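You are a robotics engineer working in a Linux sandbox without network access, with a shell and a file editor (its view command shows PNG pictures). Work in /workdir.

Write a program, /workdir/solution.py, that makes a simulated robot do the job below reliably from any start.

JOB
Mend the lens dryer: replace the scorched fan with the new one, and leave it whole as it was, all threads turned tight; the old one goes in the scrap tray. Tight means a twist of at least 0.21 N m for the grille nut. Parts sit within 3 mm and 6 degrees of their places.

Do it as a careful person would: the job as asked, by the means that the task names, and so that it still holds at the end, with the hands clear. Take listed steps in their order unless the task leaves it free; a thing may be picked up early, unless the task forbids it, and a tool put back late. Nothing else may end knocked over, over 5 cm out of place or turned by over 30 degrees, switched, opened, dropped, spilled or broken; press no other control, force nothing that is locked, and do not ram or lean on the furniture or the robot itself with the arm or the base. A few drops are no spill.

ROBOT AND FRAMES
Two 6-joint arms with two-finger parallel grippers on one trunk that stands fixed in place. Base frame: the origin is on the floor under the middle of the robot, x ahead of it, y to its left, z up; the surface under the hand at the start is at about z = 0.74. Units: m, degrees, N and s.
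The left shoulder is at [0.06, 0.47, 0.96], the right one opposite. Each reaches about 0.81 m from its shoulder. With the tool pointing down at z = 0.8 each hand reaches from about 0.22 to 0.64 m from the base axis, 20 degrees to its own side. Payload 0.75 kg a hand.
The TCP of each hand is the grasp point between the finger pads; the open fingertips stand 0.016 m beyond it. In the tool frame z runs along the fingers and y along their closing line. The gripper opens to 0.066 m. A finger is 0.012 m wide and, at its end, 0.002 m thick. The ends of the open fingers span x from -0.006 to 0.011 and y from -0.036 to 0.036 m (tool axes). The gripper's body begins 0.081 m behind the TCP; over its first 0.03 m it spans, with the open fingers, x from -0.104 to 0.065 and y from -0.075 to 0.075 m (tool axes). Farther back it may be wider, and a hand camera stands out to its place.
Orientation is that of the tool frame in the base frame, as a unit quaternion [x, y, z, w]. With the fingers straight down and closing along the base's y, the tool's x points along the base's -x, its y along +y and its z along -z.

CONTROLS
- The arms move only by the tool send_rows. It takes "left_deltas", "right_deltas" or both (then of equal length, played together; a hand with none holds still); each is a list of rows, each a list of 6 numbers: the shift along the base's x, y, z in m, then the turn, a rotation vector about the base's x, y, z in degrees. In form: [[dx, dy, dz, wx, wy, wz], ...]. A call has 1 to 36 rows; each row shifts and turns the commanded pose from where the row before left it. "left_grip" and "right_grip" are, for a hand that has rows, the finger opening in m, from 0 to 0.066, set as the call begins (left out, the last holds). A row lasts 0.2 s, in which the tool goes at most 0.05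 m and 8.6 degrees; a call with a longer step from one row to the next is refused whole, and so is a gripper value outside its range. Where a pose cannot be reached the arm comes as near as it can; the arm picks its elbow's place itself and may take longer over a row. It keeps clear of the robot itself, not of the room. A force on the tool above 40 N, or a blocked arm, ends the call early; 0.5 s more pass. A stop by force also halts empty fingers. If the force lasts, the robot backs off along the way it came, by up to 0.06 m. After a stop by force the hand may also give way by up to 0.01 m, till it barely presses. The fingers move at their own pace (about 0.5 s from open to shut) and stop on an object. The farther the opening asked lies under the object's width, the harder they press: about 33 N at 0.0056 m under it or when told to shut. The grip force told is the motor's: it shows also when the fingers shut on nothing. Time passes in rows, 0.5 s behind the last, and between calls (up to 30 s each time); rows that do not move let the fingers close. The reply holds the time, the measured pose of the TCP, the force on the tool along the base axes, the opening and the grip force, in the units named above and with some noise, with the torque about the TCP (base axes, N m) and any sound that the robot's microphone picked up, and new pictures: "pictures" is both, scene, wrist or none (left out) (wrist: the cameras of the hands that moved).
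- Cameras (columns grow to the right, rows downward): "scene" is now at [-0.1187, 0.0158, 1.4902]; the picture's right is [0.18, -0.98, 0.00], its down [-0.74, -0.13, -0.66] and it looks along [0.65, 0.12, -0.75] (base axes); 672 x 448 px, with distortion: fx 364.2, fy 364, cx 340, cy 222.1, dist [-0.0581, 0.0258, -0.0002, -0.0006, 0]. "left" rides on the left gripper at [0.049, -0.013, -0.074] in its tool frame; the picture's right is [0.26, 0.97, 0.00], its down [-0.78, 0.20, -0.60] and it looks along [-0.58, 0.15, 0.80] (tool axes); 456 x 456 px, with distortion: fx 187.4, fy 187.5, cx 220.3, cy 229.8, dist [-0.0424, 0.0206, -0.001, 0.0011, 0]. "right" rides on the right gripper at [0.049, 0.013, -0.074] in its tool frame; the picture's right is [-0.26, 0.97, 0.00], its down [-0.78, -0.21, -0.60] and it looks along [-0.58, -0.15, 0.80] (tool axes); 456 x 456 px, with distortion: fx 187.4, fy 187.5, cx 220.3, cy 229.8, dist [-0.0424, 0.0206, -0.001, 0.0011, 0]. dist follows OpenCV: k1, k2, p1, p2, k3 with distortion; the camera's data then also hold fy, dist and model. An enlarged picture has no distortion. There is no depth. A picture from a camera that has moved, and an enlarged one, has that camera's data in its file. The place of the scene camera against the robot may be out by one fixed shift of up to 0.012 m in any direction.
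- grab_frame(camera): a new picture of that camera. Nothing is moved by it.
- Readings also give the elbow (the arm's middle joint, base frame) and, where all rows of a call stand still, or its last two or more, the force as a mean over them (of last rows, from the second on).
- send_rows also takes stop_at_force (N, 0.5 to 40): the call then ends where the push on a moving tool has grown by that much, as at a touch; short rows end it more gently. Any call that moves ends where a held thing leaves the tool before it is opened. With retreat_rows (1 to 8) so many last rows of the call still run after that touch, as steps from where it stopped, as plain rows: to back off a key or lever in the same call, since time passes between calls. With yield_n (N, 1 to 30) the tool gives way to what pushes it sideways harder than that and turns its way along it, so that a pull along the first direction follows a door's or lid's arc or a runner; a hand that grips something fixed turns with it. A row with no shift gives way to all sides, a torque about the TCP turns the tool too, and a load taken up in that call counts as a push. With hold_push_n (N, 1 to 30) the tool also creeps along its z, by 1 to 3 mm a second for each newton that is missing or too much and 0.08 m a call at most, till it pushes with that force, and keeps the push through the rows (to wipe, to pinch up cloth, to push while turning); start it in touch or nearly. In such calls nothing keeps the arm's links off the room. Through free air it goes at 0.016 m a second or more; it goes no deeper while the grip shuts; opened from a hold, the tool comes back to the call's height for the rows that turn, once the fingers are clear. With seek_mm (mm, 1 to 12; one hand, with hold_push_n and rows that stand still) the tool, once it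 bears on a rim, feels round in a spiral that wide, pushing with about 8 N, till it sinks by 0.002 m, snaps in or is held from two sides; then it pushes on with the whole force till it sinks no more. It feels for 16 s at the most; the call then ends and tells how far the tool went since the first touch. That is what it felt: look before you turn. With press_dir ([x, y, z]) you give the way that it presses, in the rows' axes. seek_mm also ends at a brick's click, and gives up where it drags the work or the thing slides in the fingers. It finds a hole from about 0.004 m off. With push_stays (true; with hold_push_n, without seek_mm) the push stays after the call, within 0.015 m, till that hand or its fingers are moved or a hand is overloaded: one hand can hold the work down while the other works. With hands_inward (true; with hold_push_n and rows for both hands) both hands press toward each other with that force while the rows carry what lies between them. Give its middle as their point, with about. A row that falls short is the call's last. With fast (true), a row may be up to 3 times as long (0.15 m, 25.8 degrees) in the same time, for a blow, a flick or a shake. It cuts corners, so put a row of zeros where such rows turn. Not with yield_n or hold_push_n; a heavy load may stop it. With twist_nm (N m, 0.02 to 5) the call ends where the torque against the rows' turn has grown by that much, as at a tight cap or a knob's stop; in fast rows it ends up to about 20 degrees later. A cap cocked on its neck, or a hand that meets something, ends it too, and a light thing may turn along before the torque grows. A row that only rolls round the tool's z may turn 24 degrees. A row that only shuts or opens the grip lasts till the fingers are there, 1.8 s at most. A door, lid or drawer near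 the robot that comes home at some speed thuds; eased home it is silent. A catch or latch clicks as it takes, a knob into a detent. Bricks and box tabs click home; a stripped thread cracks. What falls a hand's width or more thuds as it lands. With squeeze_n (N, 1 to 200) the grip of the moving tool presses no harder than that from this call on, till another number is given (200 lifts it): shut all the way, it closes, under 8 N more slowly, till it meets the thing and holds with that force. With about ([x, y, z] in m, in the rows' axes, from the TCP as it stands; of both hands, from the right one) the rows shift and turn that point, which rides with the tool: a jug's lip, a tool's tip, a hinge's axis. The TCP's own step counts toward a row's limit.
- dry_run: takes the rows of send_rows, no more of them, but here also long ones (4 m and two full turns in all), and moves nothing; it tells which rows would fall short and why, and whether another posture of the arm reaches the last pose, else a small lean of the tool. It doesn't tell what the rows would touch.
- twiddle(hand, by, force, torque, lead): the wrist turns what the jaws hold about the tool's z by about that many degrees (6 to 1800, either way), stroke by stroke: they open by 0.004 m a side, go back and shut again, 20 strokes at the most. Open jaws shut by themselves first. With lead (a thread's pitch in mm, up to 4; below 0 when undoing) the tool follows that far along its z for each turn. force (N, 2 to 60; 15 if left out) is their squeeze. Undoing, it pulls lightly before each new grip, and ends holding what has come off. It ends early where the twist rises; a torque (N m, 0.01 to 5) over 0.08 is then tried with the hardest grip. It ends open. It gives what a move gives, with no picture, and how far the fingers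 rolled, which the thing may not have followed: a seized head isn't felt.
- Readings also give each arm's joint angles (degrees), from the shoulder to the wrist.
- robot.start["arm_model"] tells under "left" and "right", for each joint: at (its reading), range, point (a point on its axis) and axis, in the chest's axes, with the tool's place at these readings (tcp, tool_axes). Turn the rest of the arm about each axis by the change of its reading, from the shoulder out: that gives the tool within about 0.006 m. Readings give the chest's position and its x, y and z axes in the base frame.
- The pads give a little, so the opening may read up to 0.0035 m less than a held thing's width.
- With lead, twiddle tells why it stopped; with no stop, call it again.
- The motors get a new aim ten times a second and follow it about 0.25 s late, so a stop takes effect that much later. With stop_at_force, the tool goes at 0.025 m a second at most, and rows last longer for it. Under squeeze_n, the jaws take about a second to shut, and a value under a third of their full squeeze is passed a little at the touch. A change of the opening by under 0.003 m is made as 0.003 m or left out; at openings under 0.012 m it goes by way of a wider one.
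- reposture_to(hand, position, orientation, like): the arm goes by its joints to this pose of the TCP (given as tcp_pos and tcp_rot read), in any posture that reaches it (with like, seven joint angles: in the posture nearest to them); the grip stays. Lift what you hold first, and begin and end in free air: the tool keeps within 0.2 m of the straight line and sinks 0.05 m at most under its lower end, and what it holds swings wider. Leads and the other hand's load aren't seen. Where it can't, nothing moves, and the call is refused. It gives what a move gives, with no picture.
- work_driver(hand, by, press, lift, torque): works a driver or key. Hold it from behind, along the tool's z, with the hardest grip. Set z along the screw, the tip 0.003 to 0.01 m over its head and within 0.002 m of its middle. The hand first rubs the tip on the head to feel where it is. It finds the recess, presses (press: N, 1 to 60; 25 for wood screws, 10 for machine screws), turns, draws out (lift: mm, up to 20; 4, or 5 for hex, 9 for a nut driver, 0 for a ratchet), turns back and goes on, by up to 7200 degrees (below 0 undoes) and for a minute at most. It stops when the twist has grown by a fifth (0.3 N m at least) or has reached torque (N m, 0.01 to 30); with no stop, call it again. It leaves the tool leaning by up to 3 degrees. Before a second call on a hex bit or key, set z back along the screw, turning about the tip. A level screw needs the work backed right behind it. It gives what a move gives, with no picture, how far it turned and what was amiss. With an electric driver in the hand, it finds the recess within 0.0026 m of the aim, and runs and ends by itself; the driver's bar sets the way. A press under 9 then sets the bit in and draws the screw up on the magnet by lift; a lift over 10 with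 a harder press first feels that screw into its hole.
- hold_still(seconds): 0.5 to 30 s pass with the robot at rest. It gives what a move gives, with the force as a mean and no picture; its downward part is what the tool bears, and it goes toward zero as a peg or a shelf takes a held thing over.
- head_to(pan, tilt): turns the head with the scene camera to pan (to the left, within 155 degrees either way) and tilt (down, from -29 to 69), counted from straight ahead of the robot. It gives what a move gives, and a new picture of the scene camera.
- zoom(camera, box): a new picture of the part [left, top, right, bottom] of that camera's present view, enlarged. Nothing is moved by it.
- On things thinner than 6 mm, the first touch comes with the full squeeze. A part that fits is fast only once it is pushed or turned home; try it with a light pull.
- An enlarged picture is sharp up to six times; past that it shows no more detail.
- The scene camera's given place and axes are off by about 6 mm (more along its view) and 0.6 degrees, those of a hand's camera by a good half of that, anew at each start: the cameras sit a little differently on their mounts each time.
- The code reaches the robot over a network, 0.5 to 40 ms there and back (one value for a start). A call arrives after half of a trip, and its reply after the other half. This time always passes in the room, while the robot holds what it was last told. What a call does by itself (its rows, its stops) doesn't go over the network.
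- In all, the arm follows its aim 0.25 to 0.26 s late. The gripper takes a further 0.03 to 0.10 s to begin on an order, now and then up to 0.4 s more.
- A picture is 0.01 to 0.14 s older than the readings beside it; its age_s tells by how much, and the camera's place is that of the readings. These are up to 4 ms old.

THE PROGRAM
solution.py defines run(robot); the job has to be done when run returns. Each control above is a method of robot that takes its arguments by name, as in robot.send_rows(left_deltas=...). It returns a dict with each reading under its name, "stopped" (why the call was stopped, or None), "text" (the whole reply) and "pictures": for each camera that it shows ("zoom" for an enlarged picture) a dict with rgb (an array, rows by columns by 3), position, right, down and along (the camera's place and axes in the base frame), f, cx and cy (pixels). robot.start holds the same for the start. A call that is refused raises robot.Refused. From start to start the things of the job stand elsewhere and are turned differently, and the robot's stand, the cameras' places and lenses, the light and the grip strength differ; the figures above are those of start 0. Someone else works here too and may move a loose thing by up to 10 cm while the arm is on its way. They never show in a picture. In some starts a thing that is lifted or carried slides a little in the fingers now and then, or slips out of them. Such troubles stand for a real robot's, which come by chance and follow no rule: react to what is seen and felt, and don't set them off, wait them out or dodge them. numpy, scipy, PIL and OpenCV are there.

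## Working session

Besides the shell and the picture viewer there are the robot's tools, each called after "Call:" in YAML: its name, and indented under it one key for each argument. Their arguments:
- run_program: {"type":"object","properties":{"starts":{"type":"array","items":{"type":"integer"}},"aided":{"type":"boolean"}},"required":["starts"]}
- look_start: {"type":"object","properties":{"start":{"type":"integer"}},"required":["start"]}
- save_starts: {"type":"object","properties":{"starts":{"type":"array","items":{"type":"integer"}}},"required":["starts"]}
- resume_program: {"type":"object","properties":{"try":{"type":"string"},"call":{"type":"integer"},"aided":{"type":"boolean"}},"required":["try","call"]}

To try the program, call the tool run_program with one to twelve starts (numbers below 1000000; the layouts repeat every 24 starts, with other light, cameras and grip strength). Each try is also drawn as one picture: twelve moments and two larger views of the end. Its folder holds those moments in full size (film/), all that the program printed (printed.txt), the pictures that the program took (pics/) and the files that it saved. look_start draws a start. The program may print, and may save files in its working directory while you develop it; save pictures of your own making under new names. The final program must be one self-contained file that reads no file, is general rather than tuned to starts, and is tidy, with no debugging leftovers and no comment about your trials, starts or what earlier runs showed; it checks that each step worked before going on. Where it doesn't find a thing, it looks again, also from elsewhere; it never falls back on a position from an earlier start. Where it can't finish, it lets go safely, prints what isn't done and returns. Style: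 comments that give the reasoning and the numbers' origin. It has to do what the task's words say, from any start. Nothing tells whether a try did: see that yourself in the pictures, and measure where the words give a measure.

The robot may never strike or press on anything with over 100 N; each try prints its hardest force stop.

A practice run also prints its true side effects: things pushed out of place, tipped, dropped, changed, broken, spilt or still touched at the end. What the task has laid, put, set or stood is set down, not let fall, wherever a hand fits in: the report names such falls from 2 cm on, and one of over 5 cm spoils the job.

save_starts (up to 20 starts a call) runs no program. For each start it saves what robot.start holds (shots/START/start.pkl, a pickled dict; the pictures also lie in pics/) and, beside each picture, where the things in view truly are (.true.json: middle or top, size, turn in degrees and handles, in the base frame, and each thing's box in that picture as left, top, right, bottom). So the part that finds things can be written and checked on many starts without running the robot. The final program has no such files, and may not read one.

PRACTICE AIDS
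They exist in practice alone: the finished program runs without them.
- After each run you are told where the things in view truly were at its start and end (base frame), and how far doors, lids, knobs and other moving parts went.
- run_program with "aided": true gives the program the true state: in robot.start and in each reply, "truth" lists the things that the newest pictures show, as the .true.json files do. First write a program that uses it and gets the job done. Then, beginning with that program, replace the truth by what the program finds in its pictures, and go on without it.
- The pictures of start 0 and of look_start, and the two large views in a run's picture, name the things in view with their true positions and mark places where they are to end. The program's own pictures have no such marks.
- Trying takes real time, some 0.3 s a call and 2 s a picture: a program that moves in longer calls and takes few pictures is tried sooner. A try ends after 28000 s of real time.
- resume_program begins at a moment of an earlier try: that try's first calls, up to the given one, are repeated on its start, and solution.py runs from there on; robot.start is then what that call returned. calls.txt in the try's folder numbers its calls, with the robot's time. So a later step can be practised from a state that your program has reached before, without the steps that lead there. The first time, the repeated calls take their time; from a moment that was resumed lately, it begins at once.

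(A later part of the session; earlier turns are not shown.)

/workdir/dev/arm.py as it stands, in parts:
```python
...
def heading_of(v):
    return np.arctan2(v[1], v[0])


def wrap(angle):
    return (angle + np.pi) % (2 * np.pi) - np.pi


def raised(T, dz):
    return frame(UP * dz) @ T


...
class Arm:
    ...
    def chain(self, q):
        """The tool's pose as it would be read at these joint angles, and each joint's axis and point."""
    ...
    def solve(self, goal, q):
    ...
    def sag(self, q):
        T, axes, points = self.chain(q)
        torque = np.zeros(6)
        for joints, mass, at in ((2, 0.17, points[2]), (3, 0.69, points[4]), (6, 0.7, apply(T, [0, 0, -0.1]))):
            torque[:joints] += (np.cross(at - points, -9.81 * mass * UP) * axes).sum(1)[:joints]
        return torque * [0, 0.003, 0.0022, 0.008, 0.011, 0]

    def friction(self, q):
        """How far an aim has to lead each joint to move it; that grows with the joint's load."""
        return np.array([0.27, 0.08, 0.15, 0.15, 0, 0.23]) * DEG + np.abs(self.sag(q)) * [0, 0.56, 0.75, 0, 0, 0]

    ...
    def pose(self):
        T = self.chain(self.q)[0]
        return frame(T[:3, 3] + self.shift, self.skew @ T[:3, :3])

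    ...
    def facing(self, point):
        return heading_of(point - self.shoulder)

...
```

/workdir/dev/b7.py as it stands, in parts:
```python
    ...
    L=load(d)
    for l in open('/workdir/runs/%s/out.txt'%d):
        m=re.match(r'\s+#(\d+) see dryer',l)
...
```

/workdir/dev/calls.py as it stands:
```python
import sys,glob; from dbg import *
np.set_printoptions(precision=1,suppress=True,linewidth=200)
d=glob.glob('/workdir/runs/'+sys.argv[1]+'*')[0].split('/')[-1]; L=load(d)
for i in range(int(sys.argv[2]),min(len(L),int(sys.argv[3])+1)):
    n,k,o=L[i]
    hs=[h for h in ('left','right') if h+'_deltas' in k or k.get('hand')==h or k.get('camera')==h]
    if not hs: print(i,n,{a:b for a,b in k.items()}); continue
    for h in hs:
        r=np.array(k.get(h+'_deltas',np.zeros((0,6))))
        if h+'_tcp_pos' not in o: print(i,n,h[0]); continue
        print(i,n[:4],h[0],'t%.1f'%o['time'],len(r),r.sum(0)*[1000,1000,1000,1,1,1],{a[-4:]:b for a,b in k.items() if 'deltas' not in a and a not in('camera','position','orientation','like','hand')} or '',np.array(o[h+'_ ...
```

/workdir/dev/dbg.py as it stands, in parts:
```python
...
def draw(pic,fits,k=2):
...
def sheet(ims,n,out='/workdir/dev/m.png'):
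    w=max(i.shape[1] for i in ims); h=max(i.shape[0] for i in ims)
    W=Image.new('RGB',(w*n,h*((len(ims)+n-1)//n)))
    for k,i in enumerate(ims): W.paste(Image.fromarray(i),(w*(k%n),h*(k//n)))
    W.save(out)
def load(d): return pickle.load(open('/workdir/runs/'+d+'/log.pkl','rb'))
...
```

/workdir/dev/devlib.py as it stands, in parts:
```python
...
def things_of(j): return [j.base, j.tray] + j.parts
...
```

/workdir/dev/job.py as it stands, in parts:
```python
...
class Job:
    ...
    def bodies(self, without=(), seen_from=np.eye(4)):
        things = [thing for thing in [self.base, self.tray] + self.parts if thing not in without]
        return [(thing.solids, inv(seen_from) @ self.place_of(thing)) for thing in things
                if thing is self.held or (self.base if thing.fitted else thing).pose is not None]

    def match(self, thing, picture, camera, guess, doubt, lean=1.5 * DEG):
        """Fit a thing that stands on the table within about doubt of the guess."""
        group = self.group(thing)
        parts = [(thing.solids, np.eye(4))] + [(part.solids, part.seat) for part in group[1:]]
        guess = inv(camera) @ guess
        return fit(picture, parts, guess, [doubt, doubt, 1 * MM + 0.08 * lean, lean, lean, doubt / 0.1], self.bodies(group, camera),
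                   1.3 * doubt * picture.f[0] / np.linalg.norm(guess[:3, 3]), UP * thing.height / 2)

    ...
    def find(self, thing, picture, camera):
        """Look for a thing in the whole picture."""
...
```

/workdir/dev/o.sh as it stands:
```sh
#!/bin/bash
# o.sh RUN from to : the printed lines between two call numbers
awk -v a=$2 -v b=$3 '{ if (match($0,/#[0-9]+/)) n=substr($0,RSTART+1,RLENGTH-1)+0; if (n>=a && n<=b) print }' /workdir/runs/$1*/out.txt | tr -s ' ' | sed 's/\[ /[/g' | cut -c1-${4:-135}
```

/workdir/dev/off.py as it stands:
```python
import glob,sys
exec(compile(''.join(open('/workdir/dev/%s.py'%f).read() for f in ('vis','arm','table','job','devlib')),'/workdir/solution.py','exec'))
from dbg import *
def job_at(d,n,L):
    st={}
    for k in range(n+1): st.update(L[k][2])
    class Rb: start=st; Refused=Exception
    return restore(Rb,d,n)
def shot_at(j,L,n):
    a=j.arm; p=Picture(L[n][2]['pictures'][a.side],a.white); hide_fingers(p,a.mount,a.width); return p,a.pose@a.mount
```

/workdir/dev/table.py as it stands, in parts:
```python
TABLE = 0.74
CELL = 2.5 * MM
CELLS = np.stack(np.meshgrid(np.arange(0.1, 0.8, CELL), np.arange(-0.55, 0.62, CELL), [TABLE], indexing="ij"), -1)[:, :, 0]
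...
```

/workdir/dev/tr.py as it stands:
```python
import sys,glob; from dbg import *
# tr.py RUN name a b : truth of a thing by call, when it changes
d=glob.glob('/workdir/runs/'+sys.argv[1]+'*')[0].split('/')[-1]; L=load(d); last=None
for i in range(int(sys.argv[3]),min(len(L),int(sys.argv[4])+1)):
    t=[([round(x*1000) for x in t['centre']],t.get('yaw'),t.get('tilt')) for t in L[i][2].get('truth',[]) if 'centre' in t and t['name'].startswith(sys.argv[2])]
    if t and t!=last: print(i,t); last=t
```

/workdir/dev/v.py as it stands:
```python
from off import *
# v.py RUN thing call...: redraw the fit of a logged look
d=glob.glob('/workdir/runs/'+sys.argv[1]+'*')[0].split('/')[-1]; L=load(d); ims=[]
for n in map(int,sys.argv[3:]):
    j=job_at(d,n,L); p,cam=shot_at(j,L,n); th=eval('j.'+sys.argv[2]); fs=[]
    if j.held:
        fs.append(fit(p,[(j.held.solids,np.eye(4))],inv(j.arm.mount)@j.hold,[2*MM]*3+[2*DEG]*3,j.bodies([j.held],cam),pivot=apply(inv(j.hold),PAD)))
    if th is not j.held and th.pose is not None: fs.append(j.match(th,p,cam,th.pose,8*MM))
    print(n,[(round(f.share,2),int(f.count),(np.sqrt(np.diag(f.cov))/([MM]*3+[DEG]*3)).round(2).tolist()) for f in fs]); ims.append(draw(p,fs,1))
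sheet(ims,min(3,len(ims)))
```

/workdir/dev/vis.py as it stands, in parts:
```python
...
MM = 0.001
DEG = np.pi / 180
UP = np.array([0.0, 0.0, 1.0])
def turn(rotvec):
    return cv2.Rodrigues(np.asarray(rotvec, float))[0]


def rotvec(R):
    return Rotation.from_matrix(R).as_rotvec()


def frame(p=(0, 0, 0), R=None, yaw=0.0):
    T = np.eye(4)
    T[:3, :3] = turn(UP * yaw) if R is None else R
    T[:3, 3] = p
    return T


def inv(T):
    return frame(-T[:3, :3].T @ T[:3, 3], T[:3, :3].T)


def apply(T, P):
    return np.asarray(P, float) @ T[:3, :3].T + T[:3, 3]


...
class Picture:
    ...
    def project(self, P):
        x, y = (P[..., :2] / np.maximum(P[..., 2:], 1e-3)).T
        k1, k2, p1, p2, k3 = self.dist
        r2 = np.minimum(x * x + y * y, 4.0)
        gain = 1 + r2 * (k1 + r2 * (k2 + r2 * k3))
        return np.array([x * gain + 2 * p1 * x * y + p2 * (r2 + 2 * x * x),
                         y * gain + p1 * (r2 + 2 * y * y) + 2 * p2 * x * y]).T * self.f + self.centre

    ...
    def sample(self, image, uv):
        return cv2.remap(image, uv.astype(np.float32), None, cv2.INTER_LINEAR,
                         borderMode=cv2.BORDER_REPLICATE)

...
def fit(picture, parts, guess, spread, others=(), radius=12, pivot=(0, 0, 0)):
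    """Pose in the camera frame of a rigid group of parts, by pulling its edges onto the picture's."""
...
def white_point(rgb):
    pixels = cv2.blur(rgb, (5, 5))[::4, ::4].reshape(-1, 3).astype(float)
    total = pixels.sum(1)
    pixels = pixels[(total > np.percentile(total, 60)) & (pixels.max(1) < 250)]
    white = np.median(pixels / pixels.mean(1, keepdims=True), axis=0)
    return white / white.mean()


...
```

```bash
cd /workdir/dev; ./o.sh 029_start51 0 20 150; ./o.sh 029_start48 92 110 150; ./o.sh 029_start48 150 177 150; cat > v2.py <<'EOF'
from off import *
# v2.py RUN:call:part ... : the fit of a fitted part on its own
ims=[]
for a in sys.argv[1:]:
    d,n,t=a.split(':'); n=int(n); d=glob.glob('/workdir/runs/'+d+'*')[0].split('/')[-1]; L=load(d)
    j=job_at(d,n,L); p,cam=shot_at(j,L,n); part=eval('j.'+t)
    g=j.match(j.base,p,cam,j.base.pose,8*MM); cam=j.base.pose@inv(g.T)
    f=fit(p,[(part.solids,np.eye(4))],inv(cam)@raised(j.base.pose@part.seat,part.lift),[.5*MM,.5*MM,5*MM]+[.2*DEG]*3,j.bodies([part],cam))
    print(a,round(g.share,2),round(f.share,2))
    u,v=(3*p.project(f.T[:3,3][None])[0]).astype(int); ims.append(draw(p,[g,f],3)[max(v-200,0):v+200,max(u-200,0):u+200])
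    e=f.edges; print(np.round(np.median(p.sample(p.tones,(e.uv-3*e.normal)[e.tags==0][None])[0],0),2).tolist(),np.round(np.median(p.sample(p.tones,(e.uv+3*e.normal)[e.tags==0][None])[0],0),2).tolist(),p.rgb[v//3+8,u//3-8])
sheet(ims,4)
EOF
python3 v2.py 029_start51:11:'nuts[0]' 029_start48:100:'nuts[0]' 029_start26:11:'nuts[0]' 029_start48:176:'nuts[0]'
```

```text
find dryer (np.int64(613), np.float64(0.96))
find scrap tray (np.int64(159), np.float64(0.83))
find new fan (np.int64(127), np.float64(0.96))
 #5 see dryer 0.90/493 [415.6 -53.4 0.2] y-59.8 tilt [2.1 -0.3] true [422.0 -58.0 795.0] y-60.0 t0
 #8 see dryer 0.96/438 [422.3 -53.4 -1.6] y-60.5 tilt [-0.2 -1.7] true [422.0 -58.0 795.0] y-60.0 t0
#8 STEP unscrew first grille nut t23
 #10 see dryer 0.67/258 [414.7 -62.6 0.7] y-59.2 tilt [0.4 -0.3] true [422.0 -58.0 795.0] y-60.0 t0
 #11 see dryer 0.72/204 [414.9 -62.6 0.2] y-59.1 tilt [0.2 -0.1] true [422.0 -58.0 795.0] y-60.0 t0
 lift 1.09 cant -0.0 (0.40) [-0.1 -0.2]
#11 TROUBLE
Looking afresh, since the first grille nut is not seen on the dryer.
find dryer (np.int64(493), np.float64(0.91))
find scrap tray (np.int64(157), np.float64(0.82))
find new fan (np.int64(128), np.float64(0.97))
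#17 STEP unscrew first grille nut t38
 #19 see dryer 0.77/238 [415.2 -62.7 -0.3] y-59.2 tilt [-0.0 0.0] true [422.0 -58.0 795.0] y-60.0 t0
 #20 see dryer 0.75/232 [415.4 -61.8 1.1] y-59.5 tilt [-0.0 -0.1] true [422.0 -58.0 795.0] y-60.0 t0
 lift 0.69 cant -0.0 (0.46) [-0.2 -0.1]
#20 TROUBLE
Looking afresh, since the first grille nut is not seen on the dryer.
find dryer (np.int64(494), np.float64(0.9))
find scrap tray (np.int64(157), np.float64(0.82))
find new fan (np.int64(128), np.float64(0.97))
 #92 sink l [317.7 109.7 763.7] tilt [0.1 0.6] az -112.7 F [0.4 -2.2 2.3] Tz -0.04 w 25.9
 #93 sink l [317.8 109.7 762.8] tilt [0.2 0.6] az -112.7 F [-0.9 -0.5 7.1] Tz -0.05 w 25.9
 #96 see second grille nut 0.71/88 [318.2 110.5 0.5] y-12.4 tilt [0.3 -0.0] true [316.0 109.0 747.0] y0.0 t0
#96 STEP unscrew first grille nut t163
 #99 see dryer 0.65/139 [361.8 -17.2 -0.5] y47.1 tilt [0.0 -0.4] true [359.0 -19.0 795.0] y-133.0 t0
 #100 see dryer 0.97/86 [362.1 -17.3 0.7] y47.0 tilt [-0.0 -0.1] true [359.0 -19.0 795.0] y-133.0 t0
 lift 2.29 cant -0.0 (0.45) [-0.2 0.0]
#100 TROUBLE
Looking afresh, since the first grille nut is not seen on the dryer.
find dryer (np.int64(417), np.float64(0.93))
find scrap tray (np.int64(192), np.float64(1.0))
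find new fan (np.int64(122), np.float64(0.98))
find second grille nut (np.int64(124), np.float64(1.0))
#106 STEP unscrew first grille nut t185
 #108 see dryer 0.95/86 [362.2 -17.2 -0.7] y47.1 tilt [0.0 -0.1] true [359.0 -19.0 795.0] y-133.0 t0
 #109 see dryer 0.92/85 [362.1 -17.5 0.8] y47.1 tilt [0.0 -0.0] true [359.0 -19.0 795.0] y-133.0 t0
 lift 3.11 cant -0.0 (0.44) [-0.3 0.2]
#109 TROUBLE
Looking afresh, since the first grille nut is not seen on the dryer.
find dryer (np.int64(420), np.float64(0.93))
find scrap tray (np.int64(192), np.float64(1.0))
find new fan (np.int64(122), np.float64(0.98))
find second grille nut (np.int64(124), np.float64(1.0))
 #152 see dryer 0.89/70 [358.9 -21.5 0.1] y48.4 tilt [0.0 -0.0] true [356.0 -23.0 795.0] y-131.0 t0
 #160 gripped r [318.6 -66.6 868.1] tilt [0.1 0.1] az 56.1 F [2.3 4.3 3.4] Tz -0.13 w 26.0
 #161 draw r [317.4 -68.7 869.2] tilt [-0.3 -0.6] az 56.7 F [-0.7 -2.4 -14.8] Tz -0.05 w 26.0
 #162 draw r [316.4 -70.6 872.5] tilt [-0.9 -1.5] az 56.8 F [1.7 3.5 -18.1] Tz -0.07 w 26.0
 #163 held first grille nut 0.97/60 pad at [0.1 0.1 1.2] [-0.1 0.3 -0.0] org [-0.2 -0.2 25.4] ax [-0.4 -0.1]
 #163 see dryer 0.94/193 [354.2 -28.2 1.3] y49.4 tilt [0.5 0.7] true [352.0 -29.0 798.0] y-131.0 t2
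 #163 drawn [1.0 0.7 6.9] tilt [1.3 0.2] F [1.7 3.5 -18.1] w26.0
#163 TROUBLE
Looking afresh, since the first grille nut does not come off.
 #165 sink r [316.0 -71.5 870.9] tilt [-0.3 -0.8] az 56.9 F [3.2 7.5 -11.8] Tz 0.03 w 26.0
 #166 sink r [314.0 -73.8 867.4] tilt [-0.4 -1.1] az 56.9 F [0.1 0.8 -6.3] Tz 0.04 w 26.0
 #167 sink r [313.4 -74.4 866.2] tilt [-0.5 -1.3] az 56.9 F [0.0 0.1 -0.4] Tz 0.00 w 26.0
 #168 sink r [313.5 -74.4 866.2] tilt [-0.5 -1.2] az 56.9 F [-1.2 -2.9 3.2] Tz 0.04 w 26.0
find dryer (np.int64(410), np.float64(0.91))
find scrap tray (np.int64(192), np.float64(1.0))
find new fan (np.int64(130), np.float64(0.98))
find second grille nut (np.int64(124), np.float64(1.0))
#173 STEP unscrew first grille nut t294
 #175 see dryer 0.95/86 [353.6 -27.9 -1.6] y49.3 tilt [-0.1 -0.3] true [351.0 -30.0 795.0] y-131.0 t0
 #176 see dryer 0.94/85 [353.6 -27.9 0.3] y49.3 tilt [-0.1 -0.2] true [351.0 -30.0 795.0] y-131.0 t0
 lift 5.29 cant -0.0 (0.41) [-0.3 0.3]
#176 TROUBLE
Looking afresh, since the first grille nut is not seen on the dryer.
find dryer (np.int64(414), np.float64(0.92))
find scrap tray (np.int64(192), np.float64(1.0))
find new fan (np.int64(129), np.float64(0.98))
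find second grille nut (np.int64(124), np.float64(1.0))
029_start51:11:nuts[0] 0.73 0.4
[6.579999923706055, 0.03999999910593033, 0.07000000029802322] [6.099999904632568, -0.029999999329447746, -0.0] [249 240 202]
029_start48:100:nuts[0] 0.94 0.49
[6.610000133514404, 0.019999999552965164, 0.05000000074505806] [6.329999923706055, 0.009999999776482582, 0.0] [242 235 187]
029_start26:11:nuts[0] 0.96 0.49
[6.489999771118164, 0.15000000596046448, 0.11999999731779099] [6.260000228881836, 0.009999999776482582, 0.0] [252 234 150]
029_start48:176:nuts[0] 0.93 0.37
[6.659999847412109, -0.019999999552965164, 0.019999999552965164] [6.460000038146973, 0.009999999776482582, 0.0] [255 255 224]
```

View /workdir/dev/m.png

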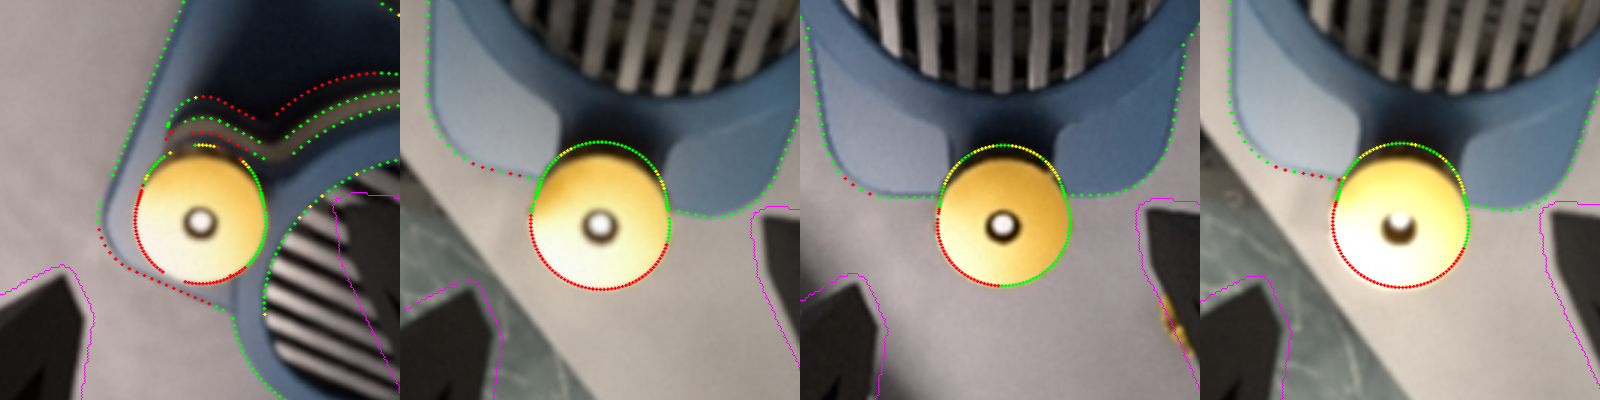

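```bash
cd /workdir/dev; ./o.sh 029_start26 210 236 150 | grep -v find; python3 tr.py 029_start26 'top gr' 205 260; python3 calls.py 029_start26 219 223 | cut -c1-170; grep -E 'STEP|lift' ../runs/029_start40/out.txt | tr -s ' ' | sed 's/STEP//;s/grille nut//' | head -60 | cut -c1-45 | paste - - - -
```

```text
 #210 see dryer 0.97/284 [333.5 28.3 0.2] y70.1 tilt [0.0 -0.2] true [335.0 21.0 795.0] y-111.0 t0
 #217 gripped r [315.2 -24.1 831.3] tilt [0.3 -0.2] az 69.9 F [1.9 4.2 1.2] Tz -0.04 w 23.4
 #218 draw r [314.5 -24.5 839.3] tilt [-0.0 -0.5] az 69.7 F [0.3 1.7 -6.0] Tz -0.07 w 23.4
 #219 draw r [314.6 -24.7 851.7] tilt [0.1 -0.2] az 69.8 F [1.0 1.8 -5.9] Tz -0.12 w 23.4
 #220 draw r [314.4 -24.9 862.9] tilt [-0.0 -0.3] az 69.7 F [1.6 2.5 -7.0] Tz -0.07 w 23.4
 #221 !! send_rows: stopped in row 3 (right hand): the held thing left the tool; the commanded pose is now the measured one
#221 TROUBLE
Looking afresh, since the right arm was stopped: stopped in row 3 (right hand): the held thing left the tool; the commanded pose is now the measured o
#227 STEP pick heater plate t353
 #229 see dryer 0.91/312 [334.3 27.2 -0.6] y69.4 tilt [-0.3 -0.2] true [335.0 21.0 795.0] y-111.0 t0
 #231 see dryer 0.93/294 [333.6 28.2 0.3] y69.8 tilt [0.1 -0.1] true [335.0 21.0 795.0] y-111.0 t0
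205 [([491, -99, 747], -112.0, 0)]
247 [([491, -99, 748], -112.0, 0)]
249 [([491, -99, 747], -112.0, 0)]
219 send r t342.1 3 [-0.5 -0.6 12.1  0.   0.  -0. ]  [316.5 -31.7 848.4] F [1.0, 1.8, -5.9] T [-0.03, -0.1, -0.12] w23.4 q6 -4.6 
220 send r t343.2 3 [-0.4 -0.7 12.1  0.  -0.  -0. ]  [316.3 -32.  859.6] F [1.6, 2.5, -7.0] T [0.05, -0.09, -0.07] w23.4 q6 -4.6 
221 send r t344.8 3 [-0.4 -0.7 12.1  0.  -0.  -0. ]  [315.9 -31.8 873.7] F [-0.2, 0.2, -0.6] T [0.02, -0.03, -0.01] w0.0 q6 -4.8 stopped in row 3 (right hand): the held t
222 send r t345.5 1 [0. 0. 0. 0. 0. 0.]  [315.9 -31.8 873.7] F [-0.3, -0.1, -0.8] T [0.02, -0.08, 0.0] w0.0 q6 -4.8 
223 send r t346.8 1 [0. 0. 0. 0. 0. 0.] {'grip': 0.036000000000000004} [316.2 -32.  873.7] F [-1.9, -3.1, -0.6] T [0.05, -0.04, -0.01] w36.0 q6 -4.8 
#8  bring_in_reach second  t22	 lift 0.61 cant -0.0 (0.94) [-0.1 0.0]	#24  unscrew second  t44	 lift 0.61 cant 0.0 (0.92) [-0.1 0.1]
#101  put_down second  t164	#110  unscrew first  t177	 lift 0.31 cant -0.0 (0.88) [-0.3 -0.0]	#193  put_down first  t306
#203  pick top grille t318	#218  put_down top grille t335	#226  pick heater plate t346	#246  put_down heater plate t365
#257  pick fan shroud t378	#276  put_down fan shroud t398	#285  bring scorched fan t411	#309  bring new fan t440
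 lift -0.08 cant 0.0 (0.84) [-0.2 -0.1]	#335  bring fan shroud t468	#355  bring fan shroud t512	 lift 1.92 cant 0.1 (0.83) [-0.1 0.0]
#386  bring heater plate t547	 lift 2.00 cant -0.8 (0.96) [ 0.2 -0.9]	#416  pick heater plate t577	#436  pick heater plate t595
#448  put_down heater plate t618	#458  bring heater plate t631	 lift 2.00 cant -0.4 (0.94) [ 0.0 -0.4]	#486  bring top grille t656
 lift 2.16 cant 1.5 (0.91) [ 0.2 -0.4]	#513  pick top grille t682	#526  put_down top grille t692	#536  bring top grille t705
 lift 2.12 cant 1.4 (0.94) [ 0.1 -0.3]	#562  pick top grille t729	#574  put_down top grille t739	#584  bring top grille t752
 lift 1.87 cant 1.3 (0.97) [ 0.0 -0.3]	#610  pick top grille t775	#621  put_down top grille t785	#631  bring top grille t797
 lift 2.12 cant 1.4 (0.95) [ 0.1 -0.4]	#656  pick top grille t820	#668  put_down top grille t830	#678  bring top grille t842
 lift 2.21 cant 1.4 (0.95) [ 0.1 -0.4]	#706  pick top grille t869	#718  put_down top grille t879	#727  bring top grille t891
 lift 2.16 cant 1.6 (0.95) [ 0.1 -0.1]	#756  pick top grille t918	#770  put_down top grille t930	#780  bring top grille t943
 lift 2.23 cant 1.3 (0.94) [ 0.1 -0.3]	#805  pick top grille t966	#819  put_down top grille t979	#829  bring top grille t991
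 lift 2.11 cant 1.3 (0.94) [ 0.1 -0.5]	#856  pick top grille t1016	#871  put_down top grille t1029	#881  bring top grille t1042
```

```bash
cd /workdir/dev; python3 tr.py 029_start40 'top gr' 508 514;  python3 tr.py 029_start40 'heater' 410 430; ./o.sh 029_start40 336 338 150;  ./o.sh 029_start40 424 428 150; sed -i 's/ims.append(draw(p,\[g,f\],3)\[max(v-200,0):v+200,max(u-200,0):u+200\])/ims.append(draw(p,[g,f],3)[max(v-200,0):v+200,max(u-200,0):u+200] if "nut" in t else draw(p,[g,f],1))/' v2.py; python3 v2.py 029_start40:386:'plates[0]' 029_start40:416:'plates[1]' 029_start40:513:'plates[2]'; mv m.png m1.png; python3 v.py 029_start40 'plates[0]' 338; mv m.png m2.png; python3 v.py 029_start40 base 428; python3 -c "
from dbg import *
a,b,c=[np.array(Image.open(f)) for f in ('m1.png','m2.png','m.png')]
sheet([a,np.hstack([b,c])],1)"
```

```text
508 [([362, 64, 838], -29.0, 1)]
509 [([362, 64, 832], -29.0, 2)]
510 [([362, 64, 830], -29.0, 0)]
410 [([368, 56, 816], -27.0, 1)]
413 [([368, 56, 815], -27.0, 0)]
424 [([369, 56, 816], -27.0, 0)]
425 [([368, 56, 815], -27.0, 0)]
426 [([367, 58, 816], -28.0, 0)]
427 [([365, 61, 819], -29.0, 3)]
430 [([362, 63, 815], -29.0, 0)]
 #338 see fan shroud 0.51/100 [325.6 381.9 1.0] y-28.7 tilt [-0.0 0.1] true [324.0 372.0 754.0] y-28.0 t0
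#338 TROUBLE
Looking afresh, since the fan shroud is not where it was.
find dryer (np.int64(325), np.float64(1.0))
find fan shroud (np.int64(208), np.float64(0.98))
find heater plate None
find top grille (np.int64(68), np.float64(0.93))
find first grille nut (np.int64(124), np.float64(1.0))
find second grille nut (np.int64(124), np.float64(1.0))
find heater plate None
find heater plate None
find heater plate None
find heater plate None
find heater plate None
find heater plate (np.int64(85), np.float64(0.83))
 #424 gripped l [322.0 90.5 830.7] tilt [0.6 -0.6] az -25.0 F [2.3 -2.5 0.7] Tz 0.03 w 23.0
 #425 draw l [323.6 89.4 844.5] tilt [0.8 -0.7] az -25.1 F [1.8 -2.3 0.2] Tz -0.12 w 5.5
 #426 draw l [323.7 93.2 845.0] tilt [0.3 0.0] az -24.8 F [3.5 -2.7 -9.9] Tz -0.07 w 5.5
 #427 draw l [322.5 95.8 850.7] tilt [-0.1 0.8] az -24.7 F [3.7 -3.7 -18.2] Tz -0.06 w 5.5
 #428 held heater plate 0.86/44 pad at [3.7 -1.9 7.3] [0.6 5.0 2.1] org [-50.5 -3.7 33.6] ax [-5.0 0.3]
 #428 see dryer 0.74/113 [367.4 72.4 0.9] y-26.9 tilt [0.0 -0.0] true [365.0 62.0 799.0] y-29.0 t3
 #428 drawn [-0.0 -0.5 13.5 -0.6 -1.1 2.2] tilt [5.4 -0.2] F [3.7 -3.7 -18.2] w5.5
#428 TROUBLE
Looking afresh, since the heater plate does not come off.
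find dryer None
find top grille (np.int64(248), np.float64(0.99))
find first grille nut (np.int64(124), np.float64(1.0))
find second grille nut (np.int64(124), np.float64(1.0))
find dryer None
find dryer (np.int64(226), np.float64(0.62))
029_start40:386:plates[0] 0.97 0.79
[5.019999980926514, -0.029999999329447746, 0.0] [5.590000152587891, -0.18000000715255737, 0.009999999776482582] [236 198  70]
029_start40:416:plates[1] 0.89 0.96
[6.28000020980835, 0.05999999865889549, 0.029999999329447746] [6.03000020980835, 0.0, 0.0] [162 150 145]
029_start40:513:plates[2] 0.95 0.89
[5.650000095367432, -0.18000000715255737, 0.0] [6.159999847412109, -0.0, 0.0] [94 88 88]
338 [(np.float64(0.53), 106, [0.97, 0.4, 1.58, 1.36, 1.3, 0.51])]
428 [(np.float64(0.24), 11, [1.68, 1.0, 1.85, 1.98, 1.14, 1.71]), (np.float64(0.9), 138, [0.44, 0.5, 1.07, 0.76, 0.8, 0.42])]
```

View /workdir/dev/m.png

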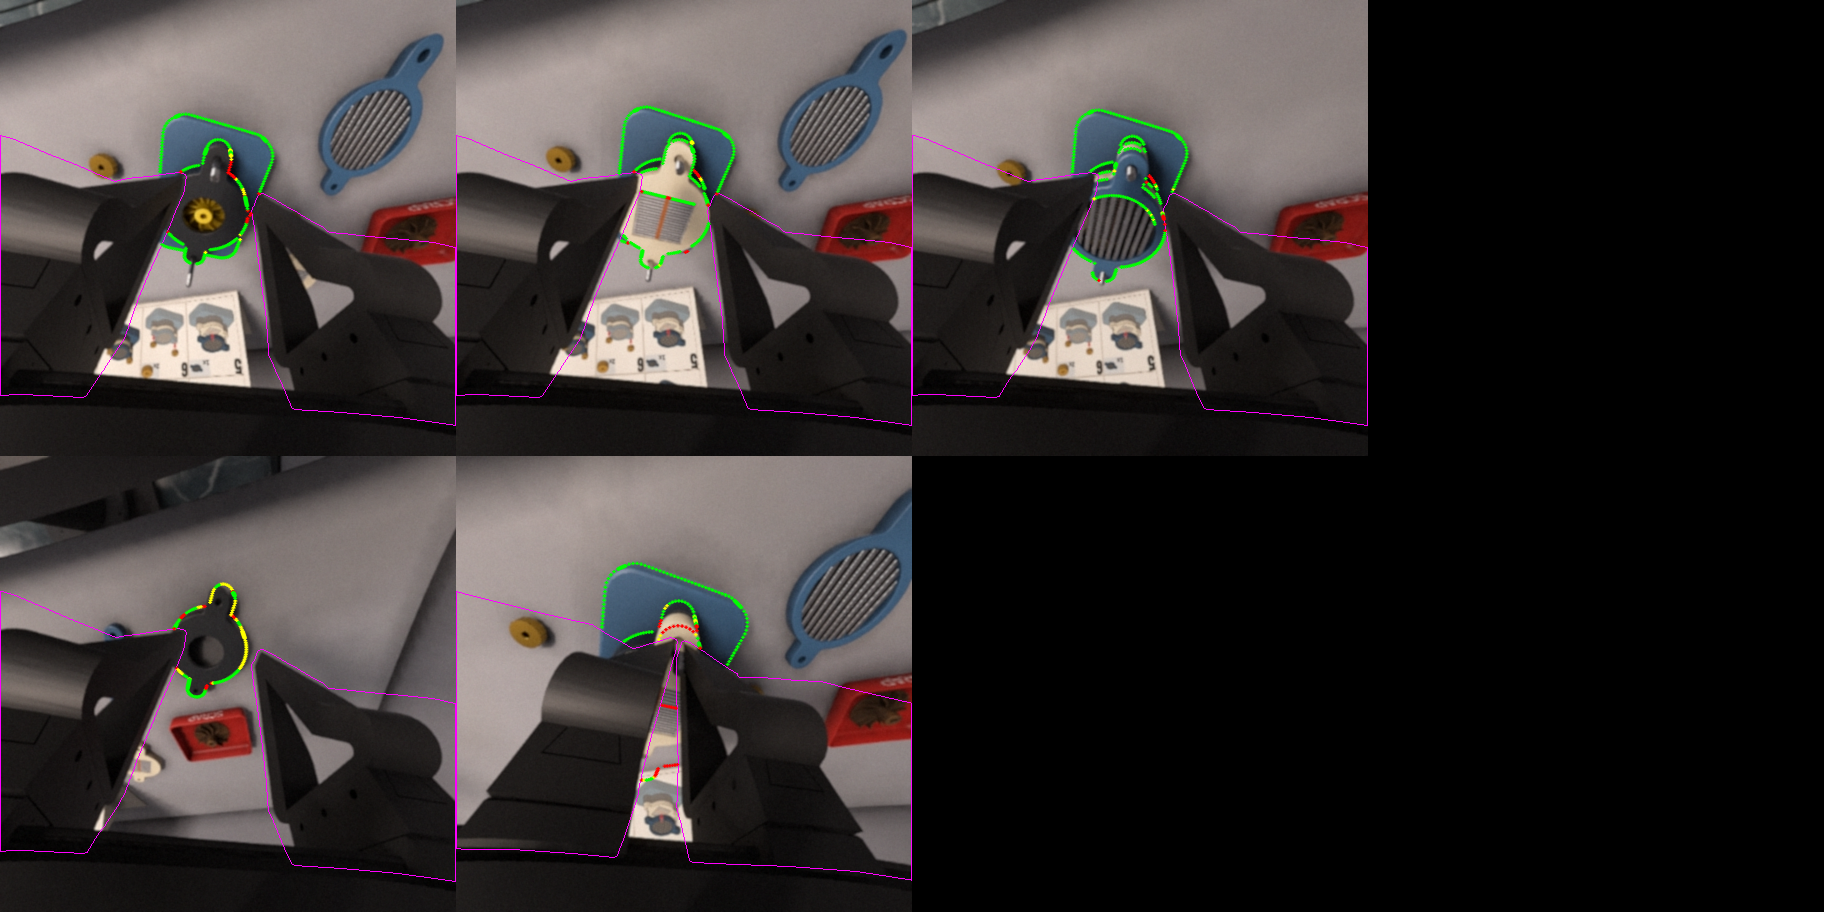

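```bash
cd /workdir/dev; cat > c2.py <<'EOF'
from off import *
import re
out={}
for d in [x.split('/')[-1] for p in sys.argv[1:] for x in glob.glob('/workdir/runs/'+p+'*')]:
    L=load(d); rows=[]
    for l in open('/workdir/runs/%s/out.txt'%d):
        m=re.match(r'\s+#(\d+) see ([a-z ]+) ',l)
        if not m or int(m[1])>600: continue
        n=int(m[1]); j=job_at(d,n,L); p,cam=shot_at(j,L,n); a=j.arm
        th=[t for t in things_of(j) if t.name==m[2]][0]
        for q in j.plates+[j.new]: q.lift=q.cant=0
        f=j.match(th,p,cam,th.pose,25*MM,3*DEG)
        for _ in range(2): f=j.match(th,p,cam,cam@f.T,8*MM,5*DEG)
        if f.share<.75: continue
        ts=[t for t in L[n][2]['truth'] if 'centre' in t and t['name'].startswith(m[2].replace('first ','').replace('second ',''))]
        if not ts: continue
        t=min(ts,key=lambda t:np.linalg.norm(np.array(t['centre'][:2])-th.pose[:2,3]))
        if t['tilt']: continue
        y0=heading_of((cam@f.T)[:3,0]); y=y0 if th.round else y0+wrap(2*(t['yaw']*DEG-y0))/2
        rows.append(dict(n=n,side=a.side,name=m[2],q=a.q.copy(),wound=a.wound.copy(),rel=a.mount@f.T,cov=f.cov,T=frame([*t['centre'][:2],TABLE],yaw=y),h=th.height,round=th.round))
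    out[d]=rows; print(d,len(rows))
pickle.dump(out,open('c2.pkl','wb'))
EOF
time python3 c2.py 029_start26 029_start40 029_start48
cat > c3.py <<'EOF'
from off import *
D=pickle.load(open('c2.pkl','rb'))
for d,rows in D.items():
    L=load(d); j=job_at(d,5,L)
    for a in j.arms:
        R=[r for r in rows if r['side']==a.side]
        if len(R)<12: continue
        def res(x,kind,raw=False):
            o=[]
            for r in R:
                T=a.chain(r['q'])[0]
                if kind=='const': T=frame(T[:3,3]+x[:3],turn(x[3:6])@T[:3,:3])
                if kind=='bearing':
                    B=turn(UP*a.facing(T[:3,3])); T=frame(T[:3,3]+B@x[:3],turn(B@x[3:6])@T[:3,:3])
                if kind.startswith('joint'):
                    q=r['q']+x[:6]
                    if 'f' in kind: q=q+a.sag(r['q'])*x[12]*30
                    if 'b' in kind: q=q+r['wound']/np.maximum(a.friction(r['q']),1e-9)*x[13]*.1
                    T=a.chain(q)[0]
                    if 's' in kind: T=frame(x[6:9]*.3)@T
                    if 'm' in kind: T=T@frame([0,0,x[11]*.03],turn([x[9]*.1,x[10]*.1,0]))
                E=inv(r['T'])@T@r['rel']; e=np.r_[apply(E,UP*r['h']/2)-UP*r['h']/2,rotvec(E[:3,:3])]
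                C=r['cov']+np.diag(np.array([.7*MM,.7*MM,.5*MM,.2*DEG,.2*DEG,(90 if r['round'] else .5)*DEG])**2)
                o.append(np.where(np.sqrt(np.diag(C))<[1.3*MM]*3+[.7*DEG]*3,e,np.nan) if raw else np.linalg.solve(np.linalg.cholesky(C),e))
            return np.array(o) if raw else np.r_[np.ravel(o),x/.05]
        for kind in ('const','bearing','joint','joint s','joint smfb'):
            s=least_squares(res,np.zeros(14),args=(kind,),loss='soft_l1')
            print(d[-7:],a.side,len(R),kind,'cost %.1f'%(s.cost/len(R)),np.sqrt(np.nanmean(res(s.x,kind,True)**2,0))/([MM]*3+[DEG]*3), np.r_[s.x[:6]/DEG,s.x[6:9]*300,s.x[9:11]*.1/DEG,s.x[11]*30,s.x[12]*30,s.x[13]*.1/DEG] if 'joint' in kind else '')
EOF
python3 c3.py | tr -s ' '
```

```text
029_start26 56
029_start40 93
029_start48 34
start26 right 46 const cost 3.3 [0.8 1.1 3.1 0.4 0.4 0.4] 
start26 right 46 bearing cost 3.3 [0.7 0.9 3.3 0.4 0.5 0.4] 
start26 right 46 joint cost 2.9 [0.6 0.6 3.3 0.4 0.5 0.3] [-0.8 -0.4 0.1 2.7 0.1 -3.9 0.0 0.0 0.0 0.0 0.0 0.0 0.0 0.0]
start26 right 46 joint s cost 2.8 [0.4 0.6 3.3 0.4 0.5 0.3] [-1.0 0.2 -0.4 2.7 -0.0 -4.1 -2.9 -0.9 2.6 0.0 0.0 0.0 0.0 0.0]
start26 right 46 joint smfb cost 2.5 [0.3 0.4 3.2 0.4 0.4 0.3] [-0.9 0.9 -0.4 2.5 -0.2 -3.9 -2.6 -2.0 4.6 -0.3 0.0 -0.1 -0.3 -0.0]
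start40 left 86 const cost 2.9 [1.2 0.9 1.0 0.6 0.5 0.4] 
start40 left 86 bearing cost 2.8 [1.1 0.9 1.0 0.6 0.5 0.4] 
start40 left 86 joint cost 2.8 [1.2 1.0 1.0 0.5 0.5 0.4] [ 0.7 0.2 -0.4 -1.6 -0.1 2.3 0.0 0.0 0.0 0.0 0.0 0.0 0.0 0.0]
start40 left 86 joint s cost 2.4 [1.0 0.8 1.0 0.5 0.5 0.4] [ 0.4 0.6 -0.2 -1.6 -0.6 2.0 -2.4 -2.3 4.6 0.0 0.0 0.0 0.0 0.0]
start40 left 86 joint smfb cost 2.3 [0.9 0.7 1.1 0.5 0.5 0.4] [ 0.5 0.8 -0.2 -1.8 -0.7 2.2 -2.4 -1.6 4.7 0.2 0.2 -0.6 -0.1 0.0]
start48 right 24 const cost 0.6 [0.3 0.5 0.4 0.7 0.1 0.4] 
start48 right 24 bearing cost 0.6 [0.3 0.5 0.4 0.7 0.1 0.4] 
start48 right 24 joint cost 0.6 [0.3 0.4 0.4 0.7 0.1 0.6] [ 1.1 0.4 -0.9 -2.0 0.5 1.9 0.0 0.0 0.0 0.0 0.0 0.0 0.0 0.0]
start48 right 24 joint s cost 0.5 [0.3 0.3 0.4 0.6 0.1 0.5] [ 2.0 0.6 -0.5 -2.0 0.0 2.7 7.0 -3.9 3.0 0.0 0.0 0.0 0.0 0.0]
start48 right 24 joint smfb cost 0.4 [0.3 0.3 0.4 0.1 0.1 0.5] [ 1.4 0.8 -0.9 -1.8 0.1 2.1 2.5 -3.0 2.7 -0.2 -0.2 0.0 0.0 -0.0]
real	1m11.130s
user	1m10.317s
sys	0m2.205s
```

```bash
cd /workdir/dev; cat >> c3.py <<'EOF'
        if len(sys.argv)>1 and sys.argv[1] in d:
            s=least_squares(res,np.zeros(14),args=('joint s',),loss='cauchy'); x=s.x
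            for r in R:
                T=frame(x[6:9]*.3)@a.chain(r['q']+x[:6])[0]; E=inv(r['T'])@T@r['rel']; e=np.r_[apply(E,UP*r['h']/2)-UP*r['h']/2,rotvec(E[:3,:3])]
                print('@',r['n'],r['name'][-6:],'z%d'%((T[2,3]-TABLE)/MM),(e/([MM]*3+[DEG]*3))[[0,2,3,4]],(np.sqrt(np.diag(r['cov']))/([MM]*3+[DEG]*3))[[2,4]])
EOF
python3 c3.py start26 | grep @ | tr -s ' ' | sed 's/\[ /[/g;s/@ //' | paste - - -
```

```text
8 dryer z155 [-0.3 0.3 -0.3 0.3] [0.3 0.2]	11 dryer z154 [-0.1 -0.2 0.7 0.1] [0.4 0.6]	19 dryer z154 [-0.2 -0.2 0.6 0.1] [0.4 0.6]
20 dryer z154 [-0.1 0.2 0.6 0.1] [0.4 0.6]	22 dryer z143 [-0.3 0.2 0.2 -0.4] [0.4 0.4]	24 dryer z121 [-0.5 0.2 0.2 0.8] [0.3 0.4]
32 dryer z123 [-0.3 0.2 0.4 0.2] [0.3 0.5]	39 dryer z123 [-0.4 0.1 0.4 0.2] [0.3 0.5]	45 dryer z123 [-0.3 0.2 0.4 0.1] [0.3 0.5]
51 dryer z123 [-0.6 0.1 0.3 0.1] [0.3 0.5]	59 dryer z124 [-0.1 -0.0 0.3 0.1] [0.3 0.6]	66 dryer z125 [-0.0 0.3 0.4 0.1] [0.3 0.5]
74 dryer z125 [-0.0 0.2 0.4 0.1] [0.3 0.5]	85 dryer z138 [0.4 -0.3 -0.1 -0.2] [0.3 0.3]	94 le nut z67 [-0.1 0.8 -2.3 -1.4] [1.1 4.3]
185 dryer z152 [0.3 -0.3 -0.2 0.1] [0.4 0.2]	187 dryer z124 [0.3 -0.0 -0.1 0.1] [0.3 0.2]	197 dryer z138 [0.2 0.3 -0.3 -0.4] [1.0 0.5]
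206 grille z62 [0.5 0.1 -0.4 -0.1] [0.7 0.6]	208 dryer z153 [-0.1 -0.3 -0.3 -0.6] [0.5 0.3]	210 dryer z110 [0.2 -0.2 -0.2 -0.6] [0.3 0.2]
229 dryer z153 [-0.2 -0.7 -0.6 -1.0] [0.5 0.3]	231 dryer z111 [0.0 -0.5 -0.4 -0.9] [0.3 0.2]	243 dryer z134 [0.1 0.3 -0.1 -0.6] [1.2 0.9]
251 plate z71 [0.9 14.3 -0.2 -1.2] [0.7 0.6]	253 dryer z154 [0.8 -0.3 -0.1 0.7] [0.5 0.5]	255 dryer z89 [0.4 0.1 -0.3 -0.1] [0.3 0.4]
266 dryer z143 [-0.0 0.0 -0.4 -0.2] [1.4 1.5]	276 shroud z74 [0.5 1.2 0.1 0.2] [0.9 1.1]	305 ew fan z154 [-0.5 -0.8 -0.7 -1.2] [1.7 3.7]
307 ew fan z54 [0.0 0.4 -0.7 0.9] [0.9 1.8]	312 dryer z156 [-0.7 -1.3 0.5 1.4] [0.9 0.9]	314 dryer z104 [-0.3 0.1 0.4 0.5] [0.4 0.4]
316 dryer z92 [-0.3 0.2 0.5 0.5] [0.4 0.4]	335 dryer z154 [-0.8 -0.4 -0.3 0.1] [0.5 0.6]	337 shroud z158 [0.5 0.2 0.9 0.0] [1.3 1.8]
344 dryer z155 [0.2 -0.8 -1.7 0.3] [1.4 1.5]	346 dryer z151 [-0.1 0.0 -1.1 -0.3] [1.4 1.6]	348 dryer z143 [-0.1 0.0 -1.2 -0.3] [1.4 1.5]
358 dryer z157 [0.6 -0.1 1.1 0.1] [0.5 0.5]	360 plate z169 [-0.2 14.2 -0.3 -1.3] [1.2 1.2]	362 plate z59 [0.3 14.5 -0.4 -0.9] [0.6 0.5]
369 dryer z156 [0.2 -0.6 0.8 0.0] [1.1 0.8]	371 dryer z145 [-0.1 0.7 0.4 -1.3] [1.2 0.9]	373 dryer z137 [-0.7 0.9 1.1 -1.5] [1.1 0.8]
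388 dryer z157 [-0.1 0.2 0.2 -0.5] [0.5 0.3]		
```

```bash
cd /workdir/dev; python3 tr.py 029_start26 'heater' 245 366; ./o.sh 029_start26 245 251 150;  ./o.sh 029_start26 360 369 150; python3 v.py 029_start26 'plates[1]' 251 360 362
```

```text
245 [([493, -100, 882], -111.0, 1)]
246 [([492, -100, 766], -111.0, 1)]
247 [([493, -99, 764], -111.0, 1)]
248 [([494, -98, 764], -111.0, 1)]
249 [([494, -98, 762], -111.0, 0)]
 #245 held heater plate 0.88/70 pad at [-0.1 0.1 -0.0] [0.1 0.1 0.0] org [-55.7 -0.1 20.9] ax [-0.2 0.1]
 #248 sink r [472.9 -141.6 775.6] tilt [0.4 0.6] az 70.2 F [-1.4 -0.8 12.5] Tz -0.05 w 23.4
 #251 see heater plate 0.97/152 [492.0 -89.1 12.0] y70.2 tilt [0.6 -0.3] true [494.0 -98.0 762.0] y-111.0 t0
#251 STEP pick fan shroud t383
 #360 see heater plate 0.97/205 [491.1 -94.7 0.4] y69.2 tilt [-0.0 0.0] true [494.0 -98.0 762.0] y-111.0 t0
 #362 see heater plate 0.91/166 [491.4 -89.9 0.5] y69.9 tilt [0.1 0.3] true [494.0 -98.0 762.0] y-111.0 t0
 #367 gripped r [472.8 -139.8 764.2] tilt [0.1 0.3] az 69.9 F [8.3 6.5 -0.2] Tz -0.02 w 23.4
 #369 held heater plate 0.90/74 pad at [-1.3 0.1 -1.5] [0.3 0.3 0.2] org [-54.5 -0.5 23.2] ax [-0.6 0.3]
 #369 see dryer 0.98/217 [335.2 27.5 -0.5] y70.1 tilt [0.1 -0.1] true [335.0 21.0 795.0] y-111.0 t0
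251 [(np.float64(0.97), 152, [0.56, 0.28, 0.73, 0.77, 0.57, 0.28])]
360 [(np.float64(0.97), 205, [0.45, 0.25, 1.09, 1.17, 0.93, 0.33])]
362 [(np.float64(0.91), 165, [0.46, 0.23, 0.54, 0.63, 0.47, 0.24])]
```

View /workdir/dev/m.png

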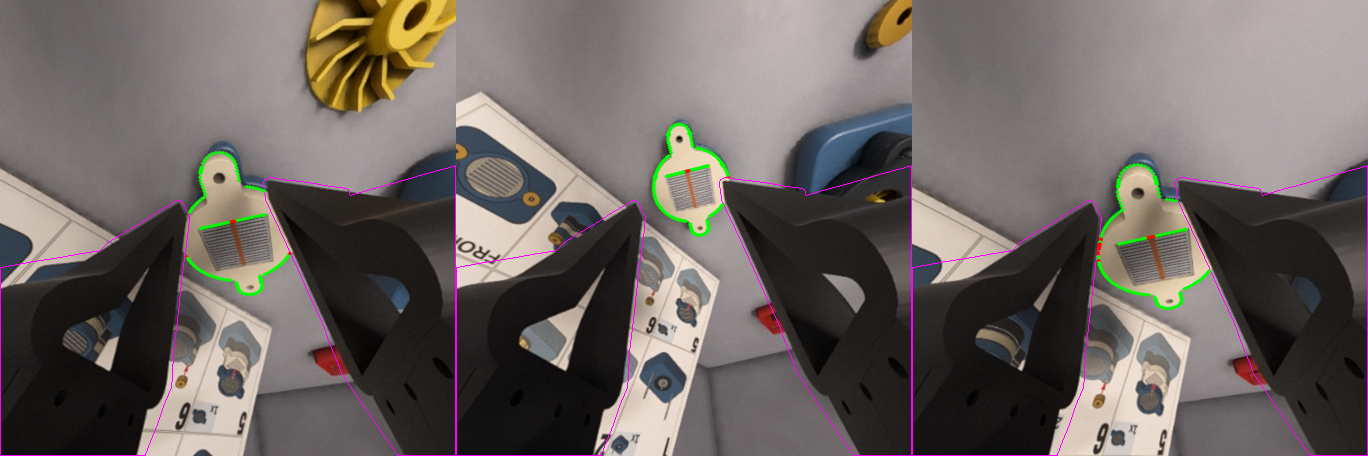

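```bash
cd /workdir/dev; cat > c4.py <<'EOF'
from off import *
# c4.py RUN... : redo the finding in each logged head picture, against the truth
ims=[]
for d in [x.split('/')[-1] for p in sys.argv[1:] for x in sorted(glob.glob('/workdir/runs/'+p+'*'))]:
    L=load(d); last=None
    for n,(name,k,o) in enumerate(L):
        if name!='head_to' or k['pan']!=0: continue
        j=job_at(d,n,L); data=o['pictures']['scene']; p=Picture(data,white_point(data['rgb']))
        miss=[j.base,j.tray]+[q for q in j.parts if not q.fitted and q is not j.held and not (q is j.old and j.scrapped)]
        key=[t.name for t in miss]
        if key==last: continue
        last=key
        for t in miss: t.pose=None
        note=lambda *a: res.append(a[2]); out=[]; fs=[]; bad=False; t0=time.time()
        for t in miss:
            res=[]; ok=j.find(t,p,p.told)
            ts=[np.array(x['centre'][:2]) for x in o.get('truth',[]) if 'centre' in x and x['name'].startswith(t.name.replace('first ','').replace('second ',''))]
            e=min([np.linalg.norm(c-t.pose[:2,3])/MM for c in ts]+[999]) if ok else -1
            out.append('%s %s e%d'%(t.name[-6:].strip(),res[-1] and '%d/%.2f'%res[-1],e)); bad|=not 0<=e<30
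            if ok: fs.append(j.match(t,p,p.told,t.pose,5*MM))
        print(d,n,'; '.join(out),'%.0fs'%(time.time()-t0))
        if bad:
            im=draw(p,fs,2)
            for c in CELLS[np.abs(j.leeway)<=CELL][::3]:
                u,v=2*p.project(apply(inv(p.told),c[None]))[0]; cv2.circle(im,(int(u),int(v)),1,(255,0,255))
            ims.append(im[100:740,200:1100])
if ims: sheet(ims[:4],2)
EOF
python3 c4.py 029_start26 029_start40
```

```text
find dryer (np.int64(588), np.float64(0.95))Traceback (most recent call last):
  File "/workdir/dev/c4.py", line 19, in <module>
    out.append('%s %s e%d'%(t.name[-6:].strip(),res[-1] and '%d/%.2f'%res[-1],e)); bad|=not 0<=e<30
                                                ~~~^^^^
IndexError: list index out of range
```

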